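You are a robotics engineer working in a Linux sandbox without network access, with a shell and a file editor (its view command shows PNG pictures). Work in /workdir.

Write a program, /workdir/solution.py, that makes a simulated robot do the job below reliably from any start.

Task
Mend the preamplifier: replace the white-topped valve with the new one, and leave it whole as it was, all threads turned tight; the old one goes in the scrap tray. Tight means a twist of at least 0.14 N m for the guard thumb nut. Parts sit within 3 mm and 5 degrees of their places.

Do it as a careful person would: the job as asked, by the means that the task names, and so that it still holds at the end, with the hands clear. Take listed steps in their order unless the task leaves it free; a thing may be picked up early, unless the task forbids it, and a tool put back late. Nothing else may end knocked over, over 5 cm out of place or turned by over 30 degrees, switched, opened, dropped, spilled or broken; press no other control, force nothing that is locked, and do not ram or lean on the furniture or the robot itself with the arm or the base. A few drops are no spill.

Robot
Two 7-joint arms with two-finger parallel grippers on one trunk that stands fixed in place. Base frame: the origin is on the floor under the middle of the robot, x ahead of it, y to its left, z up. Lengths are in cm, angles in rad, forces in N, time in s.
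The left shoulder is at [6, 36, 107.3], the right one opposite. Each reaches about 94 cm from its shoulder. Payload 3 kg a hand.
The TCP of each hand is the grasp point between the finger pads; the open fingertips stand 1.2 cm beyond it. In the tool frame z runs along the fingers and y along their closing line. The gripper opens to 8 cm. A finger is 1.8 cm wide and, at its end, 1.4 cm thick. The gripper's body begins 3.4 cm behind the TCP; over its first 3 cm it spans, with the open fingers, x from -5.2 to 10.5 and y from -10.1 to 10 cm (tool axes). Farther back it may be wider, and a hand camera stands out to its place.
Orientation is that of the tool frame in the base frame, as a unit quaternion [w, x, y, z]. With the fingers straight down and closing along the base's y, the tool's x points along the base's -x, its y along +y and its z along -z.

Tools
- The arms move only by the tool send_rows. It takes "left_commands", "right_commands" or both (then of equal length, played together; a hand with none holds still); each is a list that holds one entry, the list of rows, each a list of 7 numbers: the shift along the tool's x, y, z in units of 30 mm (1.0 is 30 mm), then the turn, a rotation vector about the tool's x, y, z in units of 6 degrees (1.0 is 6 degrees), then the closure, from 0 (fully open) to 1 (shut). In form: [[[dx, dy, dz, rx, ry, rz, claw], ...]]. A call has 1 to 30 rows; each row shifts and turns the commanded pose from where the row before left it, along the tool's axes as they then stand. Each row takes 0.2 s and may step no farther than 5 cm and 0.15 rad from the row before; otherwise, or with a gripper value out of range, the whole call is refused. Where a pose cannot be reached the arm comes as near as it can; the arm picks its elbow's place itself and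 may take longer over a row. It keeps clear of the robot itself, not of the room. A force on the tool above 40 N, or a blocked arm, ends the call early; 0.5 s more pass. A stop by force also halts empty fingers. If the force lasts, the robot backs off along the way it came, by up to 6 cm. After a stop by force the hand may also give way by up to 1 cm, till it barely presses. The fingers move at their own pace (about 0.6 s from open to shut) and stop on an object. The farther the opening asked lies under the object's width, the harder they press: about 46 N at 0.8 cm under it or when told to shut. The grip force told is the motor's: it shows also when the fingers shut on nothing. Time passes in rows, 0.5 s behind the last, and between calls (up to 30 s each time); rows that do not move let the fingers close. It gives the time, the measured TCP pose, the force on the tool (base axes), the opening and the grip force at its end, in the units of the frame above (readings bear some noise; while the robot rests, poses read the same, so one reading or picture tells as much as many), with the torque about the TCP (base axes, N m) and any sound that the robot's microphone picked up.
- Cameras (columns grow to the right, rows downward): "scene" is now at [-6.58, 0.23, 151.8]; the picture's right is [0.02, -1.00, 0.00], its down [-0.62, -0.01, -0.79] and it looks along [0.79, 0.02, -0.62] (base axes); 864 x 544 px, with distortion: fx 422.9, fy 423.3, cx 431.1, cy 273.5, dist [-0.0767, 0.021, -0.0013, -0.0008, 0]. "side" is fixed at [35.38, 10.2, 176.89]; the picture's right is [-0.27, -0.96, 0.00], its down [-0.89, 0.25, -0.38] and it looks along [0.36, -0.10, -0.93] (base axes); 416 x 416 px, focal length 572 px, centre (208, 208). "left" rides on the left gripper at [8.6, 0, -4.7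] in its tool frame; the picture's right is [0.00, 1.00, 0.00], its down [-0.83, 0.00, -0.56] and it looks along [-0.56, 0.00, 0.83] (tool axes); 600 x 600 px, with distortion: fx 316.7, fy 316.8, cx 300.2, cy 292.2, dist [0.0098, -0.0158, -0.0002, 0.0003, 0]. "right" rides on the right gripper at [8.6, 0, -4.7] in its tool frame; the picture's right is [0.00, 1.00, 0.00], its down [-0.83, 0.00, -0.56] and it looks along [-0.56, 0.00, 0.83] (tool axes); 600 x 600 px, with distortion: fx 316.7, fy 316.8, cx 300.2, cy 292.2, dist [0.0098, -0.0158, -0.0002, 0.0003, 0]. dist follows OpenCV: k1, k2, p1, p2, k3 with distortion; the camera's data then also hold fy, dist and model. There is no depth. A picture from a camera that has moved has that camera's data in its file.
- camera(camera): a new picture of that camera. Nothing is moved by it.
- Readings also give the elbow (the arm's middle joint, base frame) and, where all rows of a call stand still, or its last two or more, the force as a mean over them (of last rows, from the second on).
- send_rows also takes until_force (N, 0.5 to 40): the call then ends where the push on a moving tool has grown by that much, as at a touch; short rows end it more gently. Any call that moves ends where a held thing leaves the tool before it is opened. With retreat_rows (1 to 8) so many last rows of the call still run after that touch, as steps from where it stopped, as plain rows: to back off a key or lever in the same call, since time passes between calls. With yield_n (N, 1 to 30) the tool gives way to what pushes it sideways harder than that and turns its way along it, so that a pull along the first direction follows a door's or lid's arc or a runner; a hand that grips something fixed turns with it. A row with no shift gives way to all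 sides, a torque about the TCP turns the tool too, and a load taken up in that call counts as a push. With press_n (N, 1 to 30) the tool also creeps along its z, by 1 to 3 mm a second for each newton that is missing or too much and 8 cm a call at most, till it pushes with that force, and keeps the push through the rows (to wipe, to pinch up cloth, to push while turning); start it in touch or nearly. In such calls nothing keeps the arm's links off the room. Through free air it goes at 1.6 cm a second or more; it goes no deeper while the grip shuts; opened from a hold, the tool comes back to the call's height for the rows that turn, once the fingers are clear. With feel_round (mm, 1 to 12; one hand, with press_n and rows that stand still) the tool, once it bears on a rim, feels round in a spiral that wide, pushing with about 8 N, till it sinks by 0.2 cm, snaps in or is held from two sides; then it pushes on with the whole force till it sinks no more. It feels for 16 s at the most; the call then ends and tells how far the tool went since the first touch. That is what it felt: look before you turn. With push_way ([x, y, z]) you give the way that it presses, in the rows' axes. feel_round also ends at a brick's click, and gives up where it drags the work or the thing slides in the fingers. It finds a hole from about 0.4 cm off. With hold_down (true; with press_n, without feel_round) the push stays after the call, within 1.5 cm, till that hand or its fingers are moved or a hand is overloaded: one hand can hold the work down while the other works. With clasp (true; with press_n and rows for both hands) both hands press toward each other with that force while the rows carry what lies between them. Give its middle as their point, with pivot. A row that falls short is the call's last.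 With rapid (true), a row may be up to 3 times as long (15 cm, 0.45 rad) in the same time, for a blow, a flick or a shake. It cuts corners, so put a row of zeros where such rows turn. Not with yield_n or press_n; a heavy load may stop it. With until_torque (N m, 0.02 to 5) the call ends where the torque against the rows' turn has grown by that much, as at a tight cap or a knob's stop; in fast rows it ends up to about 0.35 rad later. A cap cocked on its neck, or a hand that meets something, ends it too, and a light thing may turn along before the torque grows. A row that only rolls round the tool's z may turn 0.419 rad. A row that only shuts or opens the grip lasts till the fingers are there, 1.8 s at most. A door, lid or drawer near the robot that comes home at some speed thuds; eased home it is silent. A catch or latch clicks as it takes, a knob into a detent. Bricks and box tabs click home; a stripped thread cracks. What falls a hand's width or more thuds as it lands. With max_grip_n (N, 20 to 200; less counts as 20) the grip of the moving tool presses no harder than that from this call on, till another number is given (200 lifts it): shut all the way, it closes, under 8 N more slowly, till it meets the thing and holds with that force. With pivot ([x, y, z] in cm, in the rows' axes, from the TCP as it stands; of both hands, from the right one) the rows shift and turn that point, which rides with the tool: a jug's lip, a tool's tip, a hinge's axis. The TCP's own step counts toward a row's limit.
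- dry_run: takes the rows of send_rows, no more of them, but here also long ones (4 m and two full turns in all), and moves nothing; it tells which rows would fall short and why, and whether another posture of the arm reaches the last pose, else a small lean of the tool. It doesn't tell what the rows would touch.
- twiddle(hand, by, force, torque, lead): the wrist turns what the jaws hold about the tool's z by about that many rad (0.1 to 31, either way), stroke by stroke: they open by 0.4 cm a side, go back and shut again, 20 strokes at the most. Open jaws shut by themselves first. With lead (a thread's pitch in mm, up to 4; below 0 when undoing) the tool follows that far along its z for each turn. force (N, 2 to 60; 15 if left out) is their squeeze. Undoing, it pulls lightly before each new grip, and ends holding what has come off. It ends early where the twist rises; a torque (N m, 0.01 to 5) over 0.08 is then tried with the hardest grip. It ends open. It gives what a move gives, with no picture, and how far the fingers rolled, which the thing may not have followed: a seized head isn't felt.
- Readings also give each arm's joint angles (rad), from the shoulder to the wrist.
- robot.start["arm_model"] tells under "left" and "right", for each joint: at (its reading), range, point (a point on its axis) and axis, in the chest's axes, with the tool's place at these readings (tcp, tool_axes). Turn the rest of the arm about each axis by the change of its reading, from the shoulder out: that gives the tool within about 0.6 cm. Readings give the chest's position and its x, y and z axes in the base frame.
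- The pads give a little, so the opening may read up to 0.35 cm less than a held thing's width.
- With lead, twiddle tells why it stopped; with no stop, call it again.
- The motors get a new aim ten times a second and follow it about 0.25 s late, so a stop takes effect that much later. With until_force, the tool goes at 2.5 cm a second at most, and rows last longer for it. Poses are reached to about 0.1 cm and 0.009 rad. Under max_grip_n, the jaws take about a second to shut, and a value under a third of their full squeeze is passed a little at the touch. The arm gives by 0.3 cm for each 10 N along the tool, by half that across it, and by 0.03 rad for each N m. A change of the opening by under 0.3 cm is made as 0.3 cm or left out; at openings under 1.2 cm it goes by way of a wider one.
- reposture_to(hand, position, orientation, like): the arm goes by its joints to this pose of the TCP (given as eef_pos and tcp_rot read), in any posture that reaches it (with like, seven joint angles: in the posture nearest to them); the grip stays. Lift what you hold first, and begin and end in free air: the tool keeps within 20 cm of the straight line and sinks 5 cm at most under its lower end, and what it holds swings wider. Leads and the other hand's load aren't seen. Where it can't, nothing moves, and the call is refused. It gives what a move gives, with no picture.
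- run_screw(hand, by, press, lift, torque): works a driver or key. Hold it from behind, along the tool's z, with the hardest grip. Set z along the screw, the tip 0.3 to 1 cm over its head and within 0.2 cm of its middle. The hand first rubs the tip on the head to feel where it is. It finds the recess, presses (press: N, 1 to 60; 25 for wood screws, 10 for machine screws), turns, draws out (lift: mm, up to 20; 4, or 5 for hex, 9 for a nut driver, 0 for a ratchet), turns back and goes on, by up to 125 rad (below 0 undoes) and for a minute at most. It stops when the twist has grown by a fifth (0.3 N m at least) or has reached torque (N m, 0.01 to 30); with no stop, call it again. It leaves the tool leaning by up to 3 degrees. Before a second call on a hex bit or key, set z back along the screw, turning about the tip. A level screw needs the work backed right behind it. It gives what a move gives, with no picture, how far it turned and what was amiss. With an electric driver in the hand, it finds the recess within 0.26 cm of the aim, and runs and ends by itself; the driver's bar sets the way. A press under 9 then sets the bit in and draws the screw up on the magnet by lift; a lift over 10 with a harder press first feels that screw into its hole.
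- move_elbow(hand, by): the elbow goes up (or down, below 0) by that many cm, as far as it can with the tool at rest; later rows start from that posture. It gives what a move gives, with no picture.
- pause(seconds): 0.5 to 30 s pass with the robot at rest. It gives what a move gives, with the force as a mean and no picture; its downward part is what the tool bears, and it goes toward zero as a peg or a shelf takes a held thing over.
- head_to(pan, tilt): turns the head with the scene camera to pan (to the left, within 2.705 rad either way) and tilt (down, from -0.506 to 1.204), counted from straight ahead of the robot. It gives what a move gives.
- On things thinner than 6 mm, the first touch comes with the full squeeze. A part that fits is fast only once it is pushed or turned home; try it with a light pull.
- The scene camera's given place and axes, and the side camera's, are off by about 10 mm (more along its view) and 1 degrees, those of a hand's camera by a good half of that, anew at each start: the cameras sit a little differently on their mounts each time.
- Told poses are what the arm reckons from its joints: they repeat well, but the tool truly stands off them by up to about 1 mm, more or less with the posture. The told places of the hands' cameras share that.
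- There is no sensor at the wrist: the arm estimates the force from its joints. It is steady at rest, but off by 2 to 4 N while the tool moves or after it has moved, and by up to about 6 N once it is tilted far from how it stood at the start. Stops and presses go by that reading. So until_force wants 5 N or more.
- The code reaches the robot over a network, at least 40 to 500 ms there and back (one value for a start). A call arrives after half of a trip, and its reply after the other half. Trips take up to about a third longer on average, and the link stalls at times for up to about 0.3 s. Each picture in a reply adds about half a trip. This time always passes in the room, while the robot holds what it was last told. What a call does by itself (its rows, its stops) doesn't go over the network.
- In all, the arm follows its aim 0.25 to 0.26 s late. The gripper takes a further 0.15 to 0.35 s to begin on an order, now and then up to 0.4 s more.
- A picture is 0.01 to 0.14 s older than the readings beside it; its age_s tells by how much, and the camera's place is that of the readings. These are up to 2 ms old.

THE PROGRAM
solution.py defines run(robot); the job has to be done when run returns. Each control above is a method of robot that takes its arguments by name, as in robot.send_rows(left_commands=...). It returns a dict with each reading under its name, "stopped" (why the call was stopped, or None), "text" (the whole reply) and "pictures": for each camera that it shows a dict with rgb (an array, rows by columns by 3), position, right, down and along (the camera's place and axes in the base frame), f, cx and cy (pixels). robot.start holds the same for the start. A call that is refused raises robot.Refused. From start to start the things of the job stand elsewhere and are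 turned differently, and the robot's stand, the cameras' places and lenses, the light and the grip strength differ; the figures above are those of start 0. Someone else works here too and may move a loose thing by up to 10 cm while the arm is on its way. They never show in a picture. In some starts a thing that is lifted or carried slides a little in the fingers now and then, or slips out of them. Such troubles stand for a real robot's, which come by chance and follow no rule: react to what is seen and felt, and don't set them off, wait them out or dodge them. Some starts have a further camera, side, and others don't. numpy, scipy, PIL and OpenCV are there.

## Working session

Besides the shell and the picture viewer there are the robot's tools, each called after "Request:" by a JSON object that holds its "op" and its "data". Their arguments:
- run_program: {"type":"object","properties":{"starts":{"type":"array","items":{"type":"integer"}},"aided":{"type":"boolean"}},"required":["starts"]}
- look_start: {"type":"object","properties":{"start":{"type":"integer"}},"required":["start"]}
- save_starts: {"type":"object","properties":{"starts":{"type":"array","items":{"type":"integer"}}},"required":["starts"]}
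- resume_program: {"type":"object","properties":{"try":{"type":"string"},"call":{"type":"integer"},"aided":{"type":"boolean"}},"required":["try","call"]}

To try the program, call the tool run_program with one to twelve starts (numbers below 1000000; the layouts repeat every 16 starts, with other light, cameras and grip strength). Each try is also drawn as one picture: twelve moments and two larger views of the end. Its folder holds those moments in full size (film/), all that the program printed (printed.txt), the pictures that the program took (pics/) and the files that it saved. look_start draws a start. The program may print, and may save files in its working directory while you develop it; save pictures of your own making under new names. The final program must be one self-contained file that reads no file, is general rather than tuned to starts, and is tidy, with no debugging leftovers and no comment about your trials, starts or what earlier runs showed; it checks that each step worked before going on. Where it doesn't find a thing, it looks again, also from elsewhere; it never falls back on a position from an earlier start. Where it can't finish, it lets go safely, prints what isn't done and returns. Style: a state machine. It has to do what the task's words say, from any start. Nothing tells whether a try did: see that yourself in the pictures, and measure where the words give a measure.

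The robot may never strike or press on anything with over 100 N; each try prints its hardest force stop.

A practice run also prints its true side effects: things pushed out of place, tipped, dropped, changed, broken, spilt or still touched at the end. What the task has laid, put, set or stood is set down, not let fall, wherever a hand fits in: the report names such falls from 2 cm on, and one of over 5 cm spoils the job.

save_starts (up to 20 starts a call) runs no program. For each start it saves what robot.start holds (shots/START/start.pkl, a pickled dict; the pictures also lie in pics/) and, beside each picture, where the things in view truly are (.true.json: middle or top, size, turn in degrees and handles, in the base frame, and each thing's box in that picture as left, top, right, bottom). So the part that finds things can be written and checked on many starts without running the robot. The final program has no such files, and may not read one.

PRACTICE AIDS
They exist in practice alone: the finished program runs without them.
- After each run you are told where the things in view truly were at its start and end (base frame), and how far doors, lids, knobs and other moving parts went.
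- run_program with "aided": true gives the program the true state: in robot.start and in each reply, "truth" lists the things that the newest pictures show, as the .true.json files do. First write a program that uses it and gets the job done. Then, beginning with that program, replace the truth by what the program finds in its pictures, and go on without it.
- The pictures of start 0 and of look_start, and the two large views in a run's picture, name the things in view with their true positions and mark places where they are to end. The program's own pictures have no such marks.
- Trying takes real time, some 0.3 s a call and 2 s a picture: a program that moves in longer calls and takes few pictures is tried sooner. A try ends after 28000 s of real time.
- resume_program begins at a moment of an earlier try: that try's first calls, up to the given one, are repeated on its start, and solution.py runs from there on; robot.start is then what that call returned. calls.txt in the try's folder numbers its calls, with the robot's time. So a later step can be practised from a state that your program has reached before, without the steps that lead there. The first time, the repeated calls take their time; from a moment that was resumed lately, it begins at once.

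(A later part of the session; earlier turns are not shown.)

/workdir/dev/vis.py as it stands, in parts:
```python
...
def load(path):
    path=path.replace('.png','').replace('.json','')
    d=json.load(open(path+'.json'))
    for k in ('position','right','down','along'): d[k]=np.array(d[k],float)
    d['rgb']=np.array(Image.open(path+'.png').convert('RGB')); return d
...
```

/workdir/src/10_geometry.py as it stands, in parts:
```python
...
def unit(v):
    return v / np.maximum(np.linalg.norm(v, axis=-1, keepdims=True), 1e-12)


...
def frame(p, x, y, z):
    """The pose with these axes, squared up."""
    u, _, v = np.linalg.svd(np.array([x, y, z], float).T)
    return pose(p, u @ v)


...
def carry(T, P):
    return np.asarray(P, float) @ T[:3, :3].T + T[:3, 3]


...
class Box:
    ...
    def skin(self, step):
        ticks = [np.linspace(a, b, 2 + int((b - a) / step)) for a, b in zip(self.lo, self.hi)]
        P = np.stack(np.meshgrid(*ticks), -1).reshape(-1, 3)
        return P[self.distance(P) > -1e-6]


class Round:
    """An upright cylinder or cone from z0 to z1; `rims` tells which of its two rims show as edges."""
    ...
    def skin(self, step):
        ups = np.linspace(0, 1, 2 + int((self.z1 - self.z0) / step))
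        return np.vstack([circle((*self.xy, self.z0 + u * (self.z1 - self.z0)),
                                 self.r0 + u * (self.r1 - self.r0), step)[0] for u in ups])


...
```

Request:
{"op": "run_program", "data": {"starts": [24,25,26,27,28,29,30], "aided": true}}

```text
start 24: the program ran to its end; ended at 64 s after 47 calls; force stops 0; side effects: none; picture: runs/018_start24/film.png
truly, at the start (base frame, cm): guard plate middle [76.1, 15.0, 93.9], turned -90.0 degrees; valve middle [77.5, 40.3, 81.5], turned 158.0 degrees; valve shield middle [76.1, 15.0, 88.8], turned -90.0 degrees; guard thumb nut middle [76.1, 20.6, 95.1], turned -90.0 degrees; guard thumb nut middle [76.1, 9.4, 95.1], turned -90.0 degrees; white-topped valve middle [76.1, 15.0, 88.7], turned -90.0 degrees; scrap tray top [78.3, -19.1, 80.4], turned -95.0 degrees; scrap tray middle [78.3, -19.1, 81.2], turned -95.0 degrees; pencil middle [97.3, -13.4, 88.9], turned -29.0 degrees; pen middle [97.6, -16.5, 87.5], turned 29.0 degrees; pen middle [99.9, -17.8, 87.5], turned 91.0 degrees
truly, at the end (base frame, cm): guard plate middle [76.1, 15.0, 93.9], turned -90.0 degrees; valve middle [77.5, 40.3, 81.5], turned 158.0 degrees; valve shield middle [76.1, 15.0, 88.8], turned -90.0 degrees; guard thumb nut middle [76.1, 20.6, 95.1], turned -90.0 degrees; guard thumb nut middle [76.1, 9.4, 95.1], turned -90.0 degrees; white-topped valve middle [76.1, 15.0, 88.7], turned -90.0 degrees; scrap tray top [78.3, -19.1, 80.4], turned -95.0 degrees; valve preamplifier middle [77.3, 15.0, 87.7], turned -90.0 degrees; preamplifier leaflet middle [96.7, 13.4, 93.3], turned -94.0 degrees; valve holder middle [79.1, 29.3, 81.0], turned -108.0 degrees; pencil middle [97.3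, -13.4, 88.9], turned -29.0 degrees; scrap tray middle [78.3, -19.1, 81.2], turned -95.0 degrees; pen middle [97.6, -16.5, 87.5], turned 29.0 degrees; marker pen middle [100.3, -13.3, 87.1], turned 17.0 degrees; pen middle [102.5, -13.6, 87.5], turned -152.0 degrees; pen middle [99.9, -17.8, 87.5], turned 91.0 degrees

start 25: the program ran to its end; ended at 49 s after 47 calls; force stops 0; side effects: none; picture: runs/018_start25/film.png
truly, at the start (base frame, cm): guard plate middle [71.1, 0.0, 93.9], turned -90.0 degrees; valve middle [72.3, 26.4, 81.5], turned 35.0 degrees; valve shield middle [71.1, 0.0, 88.8], turned -90.0 degrees; guard thumb nut middle [71.1, 5.6, 95.1], turned -90.0 degrees; guard thumb nut middle [71.1, -5.6, 95.1], turned -90.0 degrees; white-topped valve middle [71.1, 0.0, 88.7], turned -90.0 degrees; scrap tray top [72.6, -24.3, 80.4], turned -127.0 degrees; valve holder middle [73.6, 13.5, 81.0], turned -111.0 degrees; scrap tray middle [72.6, -24.3, 81.2], turned -127.0 degrees; valve preamplifier middle [72.3, 0.0, 87.7], turned -90.0 degrees
truly, at the end (base frame, cm): guard plate middle [71.1, 0.0, 93.9], turned -90.0 degrees; valve middle [72.3, 26.4, 81.5], turned 35.0 degrees; valve shield middle [71.1, 0.0, 88.8], turned -90.0 degrees; guard thumb nut middle [71.1, 5.6, 95.1], turned -90.0 degrees; guard thumb nut middle [71.1, -5.6, 95.1], turned -90.0 degrees; white-topped valve middle [71.1, 0.0, 88.7], turned -90.0 degrees; scrap tray top [72.6, -24.3, 80.4], turned -127.0 degrees; valve preamplifier middle [72.3, 0.0, 87.7], turned -90.0 degrees; preamplifier leaflet middle [93.2, 0.0, 93.3], turned -90.0 degrees; valve holder middle [73.6, 13.5, 81.0], turned -111.0 degrees; scrap tray middle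 [72.6, -24.3, 81.2], turned -127.0 degrees; pencil middle [92.3, -28.4, 88.9], turned -29.0 degrees; marker pen middle [95.3, -28.3, 87.1], turned 17.0 degrees; pen middle [92.6, -31.5, 87.5], turned 29.0 degrees; pen middle [97.5, -28.6, 87.5], turned -152.0 degrees; pen pot middle [95.0, -30.0, 84.9], turned -90.0 degrees

start 26: the program ran to its end; ended at 59 s after 47 calls; force stops 0; side effects: none; picture: runs/018_start26/film.png
truly, at the start (base frame, cm): guard plate middle [71.1, 10.0, 93.9], turned -90.0 degrees; valve middle [67.6, 26.2, 81.5], turned -55.0 degrees; valve shield middle [71.1, 10.0, 88.8], turned -90.0 degrees; guard thumb nut middle [71.1, 15.6, 95.1], turned -90.0 degrees; guard thumb nut middle [71.1, 4.4, 95.1], turned -90.0 degrees; white-topped valve middle [71.1, 10.0, 88.7], turned -90.0 degrees; scrap tray top [79.2, -18.2, 80.4], turned -88.0 degrees; scrap tray middle [79.2, -18.2, 81.2], turned -88.0 degrees; valve holder middle [72.7, 25.1, 81.0], turned -57.0 degrees; pencil middle [92.3, -18.4, 88.9], turned -29.0 degrees; valve preamplifier middle [72.3, 10.0, 87.7], turned -90.0 degrees; pen middle [92.6, -21.5, 87.5], turned 29.0 degrees; pen middle [94.9, -22.8, 87.5], turned 91.0 degrees
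truly, at the end (base frame, cm): guard plate middle [71.1, 10.0, 93.9], turned -90.0 degrees; valve middle [67.6, 26.2, 81.5], turned -55.0 degrees; valve shield middle [71.1, 10.0, 88.8], turned -90.0 degrees; guard thumb nut middle [71.1, 15.6, 95.1], turned -90.0 degrees; guard thumb nut middle [71.1, 4.4, 95.1], turned -90.0 degrees; white-topped valve middle [71.1, 10.0, 88.7], turned -90.0 degrees; scrap tray top [79.2, -18.2, 80.4], turned -88.0 degrees; valve preamplifier middle [72.3, 10.0, 87.7], turned -90.0 degrees; preamplifier leaflet middle [92.4, 11.8, 93.3], turned -92.0 degrees; valve holder middle [72.7, 25.1, 81.0], turned -57.0 degrees; pencil middle [92.3, -18.4, 88.9], turned -29.0 degrees; scrap tray middle [79.2, -18.2, 81.2], turned -88.0 degrees; pen middle [92.6, -21.5, 87.5], turned 29.0 degrees; marker pen middle [95.3, -18.3, 87.1], turned 17.0 degrees; pen middle [97.5, -18.6, 87.5], turned -152.0 degrees; pen middle [94.9, -22.8, 87.5], turned 91.0 degrees

start 27: the program ran to its end; ended at 51 s after 47 calls; force stops 0; side effects: none; picture: runs/018_start27/film.png
truly, at the start (base frame, cm): guard plate middle [61.1, 15.0, 93.9], turned -90.0 degrees; valve middle [57.0, 34.7, 81.5], turned -49.0 degrees; valve shield middle [61.1, 15.0, 88.8], turned -90.0 degrees; guard thumb nut middle [61.1, 20.6, 95.1], turned -90.0 degrees; guard thumb nut middle [61.1, 9.4, 95.1], turned -90.0 degrees; white-topped valve middle [61.1, 15.0, 88.7], turned -90.0 degrees; scrap tray top [64.0, -20.1, 80.4], turned -67.0 degrees; scrap tray middle [64.0, -20.1, 81.2], turned -67.0 degrees; pencil middle [82.3, -13.4, 88.9], turned -29.0 degrees; pen middle [82.6, -16.5, 87.5], turned 29.0 degrees; valve preamplifier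 middle [62.3, 15.0, 87.7], turned -90.0 degrees; valve holder middle [65.8, 31.7, 81.0], turned -103.0 degrees; pen middle [84.9, -17.8, 87.5], turned 91.0 degrees; marker pen middle [85.3, -13.3, 87.1], turned 17.0 degrees
truly, at the end (base frame, cm): guard plate middle [61.1, 15.0, 93.9], turned -90.0 degrees; valve middle [57.0, 34.7, 81.5], turned -49.0 degrees; valve shield middle [61.1, 15.0, 88.8], turned -90.0 degrees; guard thumb nut middle [61.1, 20.6, 95.1], turned -90.0 degrees; guard thumb nut middle [61.1, 9.4, 95.1], turned -90.0 degrees; white-topped valve middle [61.1, 15.0, 88.7], turned -90.0 degrees; scrap tray top [64.0, -20.1, 80.4], turned -67.0 degrees; preamplifier leaflet middle [80.2, 15.2, 93.3], turned -91.0 degrees; valve preamplifier middle [62.3, 15.0, 87.7], turned -90.0 degrees; valve holder middle [65.8, 31.7, 81.0], turned -103.0 degrees; pencil middle [82.3, -13.4, 88.9], turned -29.0 degrees; marker pen middle [85.3, -13.3, 87.1], turned 17.0 degrees; pen middle [82.6, -16.5, 87.5], turned 29.0 degrees; pen middle [87.5, -13.6, 87.5], turned -152.0 degrees; pen pot middle [85.0, -15.0, 84.9], turned -90.0 degrees; pencil middle [87.8, -16.6, 88.9], turned 150.0 degrees

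start 28: the program ran to its end; ended at 59 s after 47 calls; force stops 0; side effects: none; picture: runs/018_start28/film.png
truly, at the start (base frame, cm): guard plate middle [76.1, 10.0, 93.9], turned -90.0 degrees; valve middle [74.8, 32.5, 81.5], turned -104.0 degrees; valve shield middle [76.1, 10.0, 88.8], turned -90.0 degrees; guard thumb nut middle [76.1, 15.6, 95.1], turned -90.0 degrees; guard thumb nut middle [76.1, 4.4, 95.1], turned -90.0 degrees; white-topped valve middle [76.1, 10.0, 88.7], turned -90.0 degrees; scrap tray top [75.9, -13.8, 80.4], turned -89.0 degrees; scrap tray middle [75.9, -13.8, 81.2], turned -89.0 degrees; valve holder middle [77.4, 23.7, 81.0], turned -104.0 degrees
truly, at the end (base frame, cm): guard plate middle [76.1, 10.0, 93.9], turned -90.0 degrees; valve middle [74.8, 32.5, 81.5], turned -104.0 degrees; valve shield middle [76.1, 10.0, 88.8], turned -90.0 degrees; guard thumb nut middle [76.1, 15.6, 95.1], turned -90.0 degrees; guard thumb nut middle [76.1, 4.4, 95.1], turned -90.0 degrees; white-topped valve middle [76.1, 10.0, 88.7], turned -90.0 degrees; scrap tray top [75.9, -13.8, 80.4], turned -89.0 degrees; valve preamplifier middle [77.3, 10.0, 87.7], turned -90.0 degrees; preamplifier leaflet middle [96.6, 12.4, 93.3], turned -85.0 degrees; scrap tray middle [75.9, -13.8, 81.2], turned -89.0 degrees; valve holder middle [77.4, 23.7, 81.0], turned -104.0 degrees; pencil middle [97.3, -18.4, 88.9], turned -29.0 degrees; pen middle [97.6, -21.5, 87.5], turned 29.0 degrees; marker pen middle [100.3, -18.3, 87.1], turned 17.0 degrees; pen middle [102.5, -18.6, 87.5], turned -152.0 degrees; pen middle [99.9, -22.8, 87.5], turned 91.0 degrees

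start 29: the program ran to its end; ended at 54 s after 47 calls; force stops 0; side effects: none; picture: runs/018_start29/film.png
truly, at the start (base frame, cm): guard plate middle [71.1, 15.0, 93.9], turned -90.0 degrees; valve middle [69.2, 39.5, 81.5], turned 82.0 degrees; valve shield middle [71.1, 15.0, 88.8], turned -90.0 degrees; guard thumb nut middle [71.1, 20.6, 95.1], turned -90.0 degrees; guard thumb nut middle [71.1, 9.4, 95.1], turned -90.0 degrees; white-topped valve middle [71.1, 15.0, 88.7], turned -90.0 degrees; scrap tray top [73.6, -19.8, 80.4], turned -57.0 degrees; scrap tray middle [73.6, -19.8, 81.2], turned -57.0 degrees; pencil middle [92.3, -13.4, 88.9], turned -29.0 degrees; pen middle [92.6, -16.5, 87.5], turned 29.0 degrees; pen middle [94.9, -17.8, 87.5], turned 91.0 degrees; marker pen middle [95.3, -13.3, 87.1], turned 17.0 degrees; pencil middle [97.8, -16.5, 88.9], turned 150.0 degrees; valve preamplifier middle [72.3, 15.0, 87.7], turned -90.0 degrees; pen middle [97.5, -13.6, 87.5], turned -152.0 degrees; pen pot middle [95.1, -15.0, 84.9], turned -90.0 degrees
truly, at the end (base frame, cm): guard plate middle [71.1, 15.0, 93.9], turned -90.0 degrees; valve middle [69.2, 39.5, 81.5], turned 82.0 degrees; valve shield middle [71.1, 15.0, 88.8], turned -90.0 degrees; guard thumb nut middle [71.1, 20.6, 95.1], turned -90.0 degrees; guard thumb nut middle [71.1, 9.4, 95.1], turned -90.0 degrees; white-topped valve middle [71.1, 15.0, 88.7], turned -90.0 degrees; scrap tray top [73.6, -19.8, 80.4], turned -57.0 degrees; valve preamplifier middle [72.3, 15.0, 87.7], turned -90.0 degrees; preamplifier leaflet middle [90.5, 17.5, 93.3], turned -88.0 degrees; valve holder middle [75.6, 31.6, 81.0], turned -93.0 degrees; pencil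 middle [92.3, -13.4, 88.9], turned -29.0 degrees; pen middle [92.6, -16.5, 87.5], turned 29.0 degrees; marker pen middle [95.3, -13.3, 87.1], turned 17.0 degrees; pen middle [97.5, -13.6, 87.5], turned -152.0 degrees; scrap tray middle [73.6, -19.8, 81.2], turned -57.0 degrees; pen middle [94.9, -17.8, 87.5], turned 91.0 degrees

start 30: the program ran to its end; ended at 46 s after 47 calls; force stops 0; side effects: none; picture: runs/018_start30/film.png
truly, at the start (base frame, cm): guard plate middle [71.1, 5.0, 93.9], turned -90.0 degrees; valve middle [66.9, 29.1, 81.5], turned -103.0 degrees; valve shield middle [71.1, 5.0, 88.8], turned -90.0 degrees; guard thumb nut middle [71.1, 10.6, 95.1], turned -90.0 degrees; guard thumb nut middle [71.1, -0.6, 95.1], turned -90.0 degrees; white-topped valve middle [71.1, 5.0, 88.7], turned -90.0 degrees; scrap tray top [70.6, -17.0, 80.4], turned -94.0 degrees; scrap tray middle [70.6, -17.0, 81.2], turned -94.0 degrees; valve preamplifier middle [72.3, 5.0, 87.7], turned -90.0 degrees; valve holder middle [71.5, 19.1, 81.0], turned -114.0 degrees; pencil middle [92.3, -23.4, 88.9], turned -29.0 degrees; pen middle [92.6, -26.5, 87.5], turned 29.0 degrees
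truly, at the end (base frame, cm): guard plate middle [71.1, 5.0, 93.9], turned -90.0 degrees; valve middle [66.9, 29.1, 81.5], turned -103.0 degrees; valve shield middle [71.1, 5.0, 88.8], turned -90.0 degrees; guard thumb nut middle [71.1, 10.6, 95.1], turned -90.0 degrees; guard thumb nut middle [71.1, -0.6, 95.1], turned -90.0 degrees; white-topped valve middle [71.1, 5.0, 88.7], turned -90.0 degrees; scrap tray top [70.6, -17.0, 80.4], turned -94.0 degrees; valve preamplifier middle [72.3, 5.0, 87.7], turned -90.0 degrees; preamplifier leaflet middle [91.8, 8.0, 93.3], turned -88.0 degrees; scrap tray middle [70.6, -17.0, 81.2], turned -94.0 degrees; valve holder middle [71.5, 19.1, 81.0], turned -114.0 degrees; pencil middle [92.3, -23.4, 88.9], turned -29.0 degrees; pen middle [92.6, -26.5, 87.5], turned 29.0 degrees; marker pen middle [95.3, -23.3, 87.1], turned 17.0 degrees; pen middle [97.5, -23.6, 87.5], turned -152.0 degrees; pen pot middle [95.0, -25.0, 84.9], turned -90.0 degrees
```

```bash
cd /workdir; cat > dev/ds.py <<'EOF'
# dataset access (dev only)
import glob,json,os
from PIL import Image
np.set_printoptions(suppress=True,precision=2,linewidth=170)
def pic(path):
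    path=path.replace('.png','').replace('.json','')
    d=json.load(open(path+'.json')); d['rgb']=np.array(Image.open(path+'.png').convert('RGB')); return d
class Cam:
    def __init__(s): s.fix=np.eye(4)
def survey(n):
    d=glob.glob(f'/workdir/runs/01[678]_start{n}')[0]; D=json.load(open(d+'/data.json'))
    fs=sorted(f for f in glob.glob(d+'/pics/*.png') if '/000_' not in f); cams={'left':Cam(),'right':Cam()}; out={}
    for f,(tag,h,T,gap) in zip(fs,D['log']):
        out.setdefault(tag+(h[0] if tag=='cal' else ''),[]).append(View(pic(f),cams[h],np.array(T),gap))
    return out,D['seen'],cams
def save(ims,cols,f='/tmp/a.png'):
    h=max(i.shape[0] for i in ims); w=max(i.shape[1] for i in ims); W=np.zeros((h*((len(ims)+cols-1)//cols),w*cols,3),np.uint8)
    for k,i in enumerate(ims): W[k//cols*h:k//cols*h+i.shape[0],k%cols*w:k%cols*w+i.shape[1]]=i if i.ndim==3 else i[...,None]
    Image.fromarray(W).save(f)
EOF
cat > src/15_parts.py <<'EOF'
def hand_shapes(gap):
    """The gripper and the wrist behind it, in the tool frame."""
    shapes = [Box((-2.6, -10.2, -6.0), (2.6, 10.2, -3.4)), Box((-3.2, -10.3, -10.5), (3.2, 10.3, -6.0)),
              Box((-5.4, -1.8, -10.0), (-2.0, 1.8, -5.6)), Box((6.8, -1.6, -7.0), (10.6, 1.6, -3.2)),
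              Box((3.0, -1.0, -12.0), (9.0, 1.0, -6.5)), Round(4.6, -14.0, -10.0), Round(5.6, -26.0, -14.0)]
    for s in (-1, 1):
        shapes += [Box((-0.95, s * gap / 2, -0.8), (0.95, s * (gap / 2 + 1.5), 1.2)),
                   Box((-1.1, s * (gap / 2 + 0.4), -3.4), (1.1, s * (gap / 2 + 2.7), -0.8))]
    return shapes
EOF
cat > src/20_vision.py <<'EOF'
# ---------------------------------------------------------------- seeing


class View:
    """A hand camera's picture, free of distortion, with the hand as it stood."""

    def __init__(self, picture, camera, hand, gap):
        self.K = np.array([[picture["f"], 0, picture["cx"]], [0, picture.get("fy", picture["f"]), picture["cy"]], [0, 0, 1]])
        self.size = picture["rgb"].shape[1::-1]
        maps = cv2.initUndistortRectifyMap(self.K, np.array(picture.get("dist", np.zeros(5)), float), None,
                                           self.K, self.size, cv2.CV_32FC1)
        self.rgb = cv2.remap(np.ascontiguousarray(picture["rgb"], np.float32), *maps, cv2.INTER_CUBIC,
                             borderMode=cv2.BORDER_REPLICATE).clip(0, 255)
        self.told = frame(*(picture[k] for k in ("position", "right", "down", "along")))
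        self.camera, self.hand, self.gap = camera, hand, gap

    @property
    def eye(self):
        return self.told @ self.camera.fix

    def pixels(self, P):
        Q = carry(inv(self.eye), P)
        return Q[..., :2] / np.maximum(Q[..., 2:], 0.1) * self.K.diagonal()[:2] + self.K[:2, 2]

    def rays(self, uv):
        xy = (uv - self.K[:2, 2]) / self.K.diagonal()[:2]
        return np.concatenate([xy, np.ones_like(xy[..., :1])], -1) @ self.eye[:3, :3].T

    def open_area(self, margin):
        """The pixels that the hand leaves free."""
        mask = np.ones(self.size[::-1], np.uint8)
        shapes = hand_shapes(self.gap)
        for s in shapes[:1] + shapes[-4:]:
            P = carry(self.hand, s.skin(1.0))
            P = P[carry(inv(self.eye), P)[:, 2] > 1.0]
            cv2.fillConvexPoly(mask, cv2.convexHull(self.pixels(P).round().astype(np.int32)), 0)
        return cv2.erode(mask, np.ones((2 * margin + 1,) * 2, np.uint8), borderValue=1)


def stereo(a, b):
    """The points that two views from side by side (a left of b) agree on."""
    base = b.eye[:3, 3] - a.eye[:3, 3]
    down = unit(np.cross(a.eye[:3, 2], base))
    level = frame(a.eye[:3, 3], unit(base), down, np.cross(unit(base), down))
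    warps = [a.K @ level[:3, :3].T @ v.eye[:3, :3] @ np.linalg.inv(v.K) for v in (a, b)]
    pad = lambda image: cv2.copyMakeBorder(image, 0, 0, 96, 0, cv2.BORDER_CONSTANT)
    left, right = (pad(cv2.warpPerspective(cv2.GaussianBlur(v.rgb, (0, 0), 0.7), H, a.size).astype(np.uint8))
                   for v, H in zip((a, b), warps))
    free = [cv2.warpPerspective(v.open_area(22), H, a.size, flags=cv2.INTER_NEAREST) for v, H in zip((a, b), warps)]
    matcher = cv2.StereoSGBM_create(0, 96, 7, P1=600, P2=4000, disp12MaxDiff=1, preFilterCap=31, uniquenessRatio=15,
                                    speckleWindowSize=150, speckleRange=1, mode=cv2.STEREO_SGBM_MODE_HH)
    disparity = matcher.compute(left, right)[:, 96:] / 16.0
    v, u = np.nonzero((disparity > 12) & (free[0] > 0))
    d = disparity[v, u]
    good = (u - d > 6) & (free[1][v, np.maximum(u - d, 0).astype(int)] > 0)
    depth = a.K[0, 0] * np.linalg.norm(base) / d
    Q = np.stack([(u - a.K[0, 2]) / a.K[0, 0], (v - a.K[1, 2]) / a.K[1, 1], np.ones_like(d)], 1) * depth[:, None]
    return carry(level, Q[good])
EOF
cat > dev/v.py <<'EOF'
for f in ('00_head','10_geometry','15_parts','20_vision','30_arm'): exec(open(f'/workdir/src/{f}.py').read())
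exec(open('/workdir/dev/ds.py').read())
EOF
cat > /tmp/s1.py <<'EOF'
exec(open('/workdir/dev/v.py').read())
import time
def hmap(P,s):
    im=np.full((5*50,5*120),-9.,np.float32); i=((s[0]+35-P[:,0])*5).astype(int); j=((s[1]+62-P[:,1])*5).astype(int); ok=(i>=0)&(i<250)&(j>=0)&(j<600)
    np.maximum.at(im,(i[ok],j[ok]),P[ok,2]-80)
    c=cv2.applyColorMap((np.clip((im+2)/30,0,1)**.6*255).astype(np.uint8),cv2.COLORMAP_TURBO)[...,::-1].copy(); c[im<-3]=0; return c
ims=[]
for n in range(16,32,2):
    V,seen,cams=survey(n); s=seen['valve shield']['centre']; t=time.time()
    for k in('first','left','right'):
        P=stereo(*V[k]); ims.append(hmap(P,s))
    print(n,time.time()-t)
save(ims,3)
EOF
python /tmp/s1.py
```

```text
16 0.5453963279724121
18 0.5467946529388428
20 0.5299293994903564
22 0.522655725479126
24 0.526871919631958
26 0.5424900054931641
28 0.5392725467681885
30 0.5263509750366211
```

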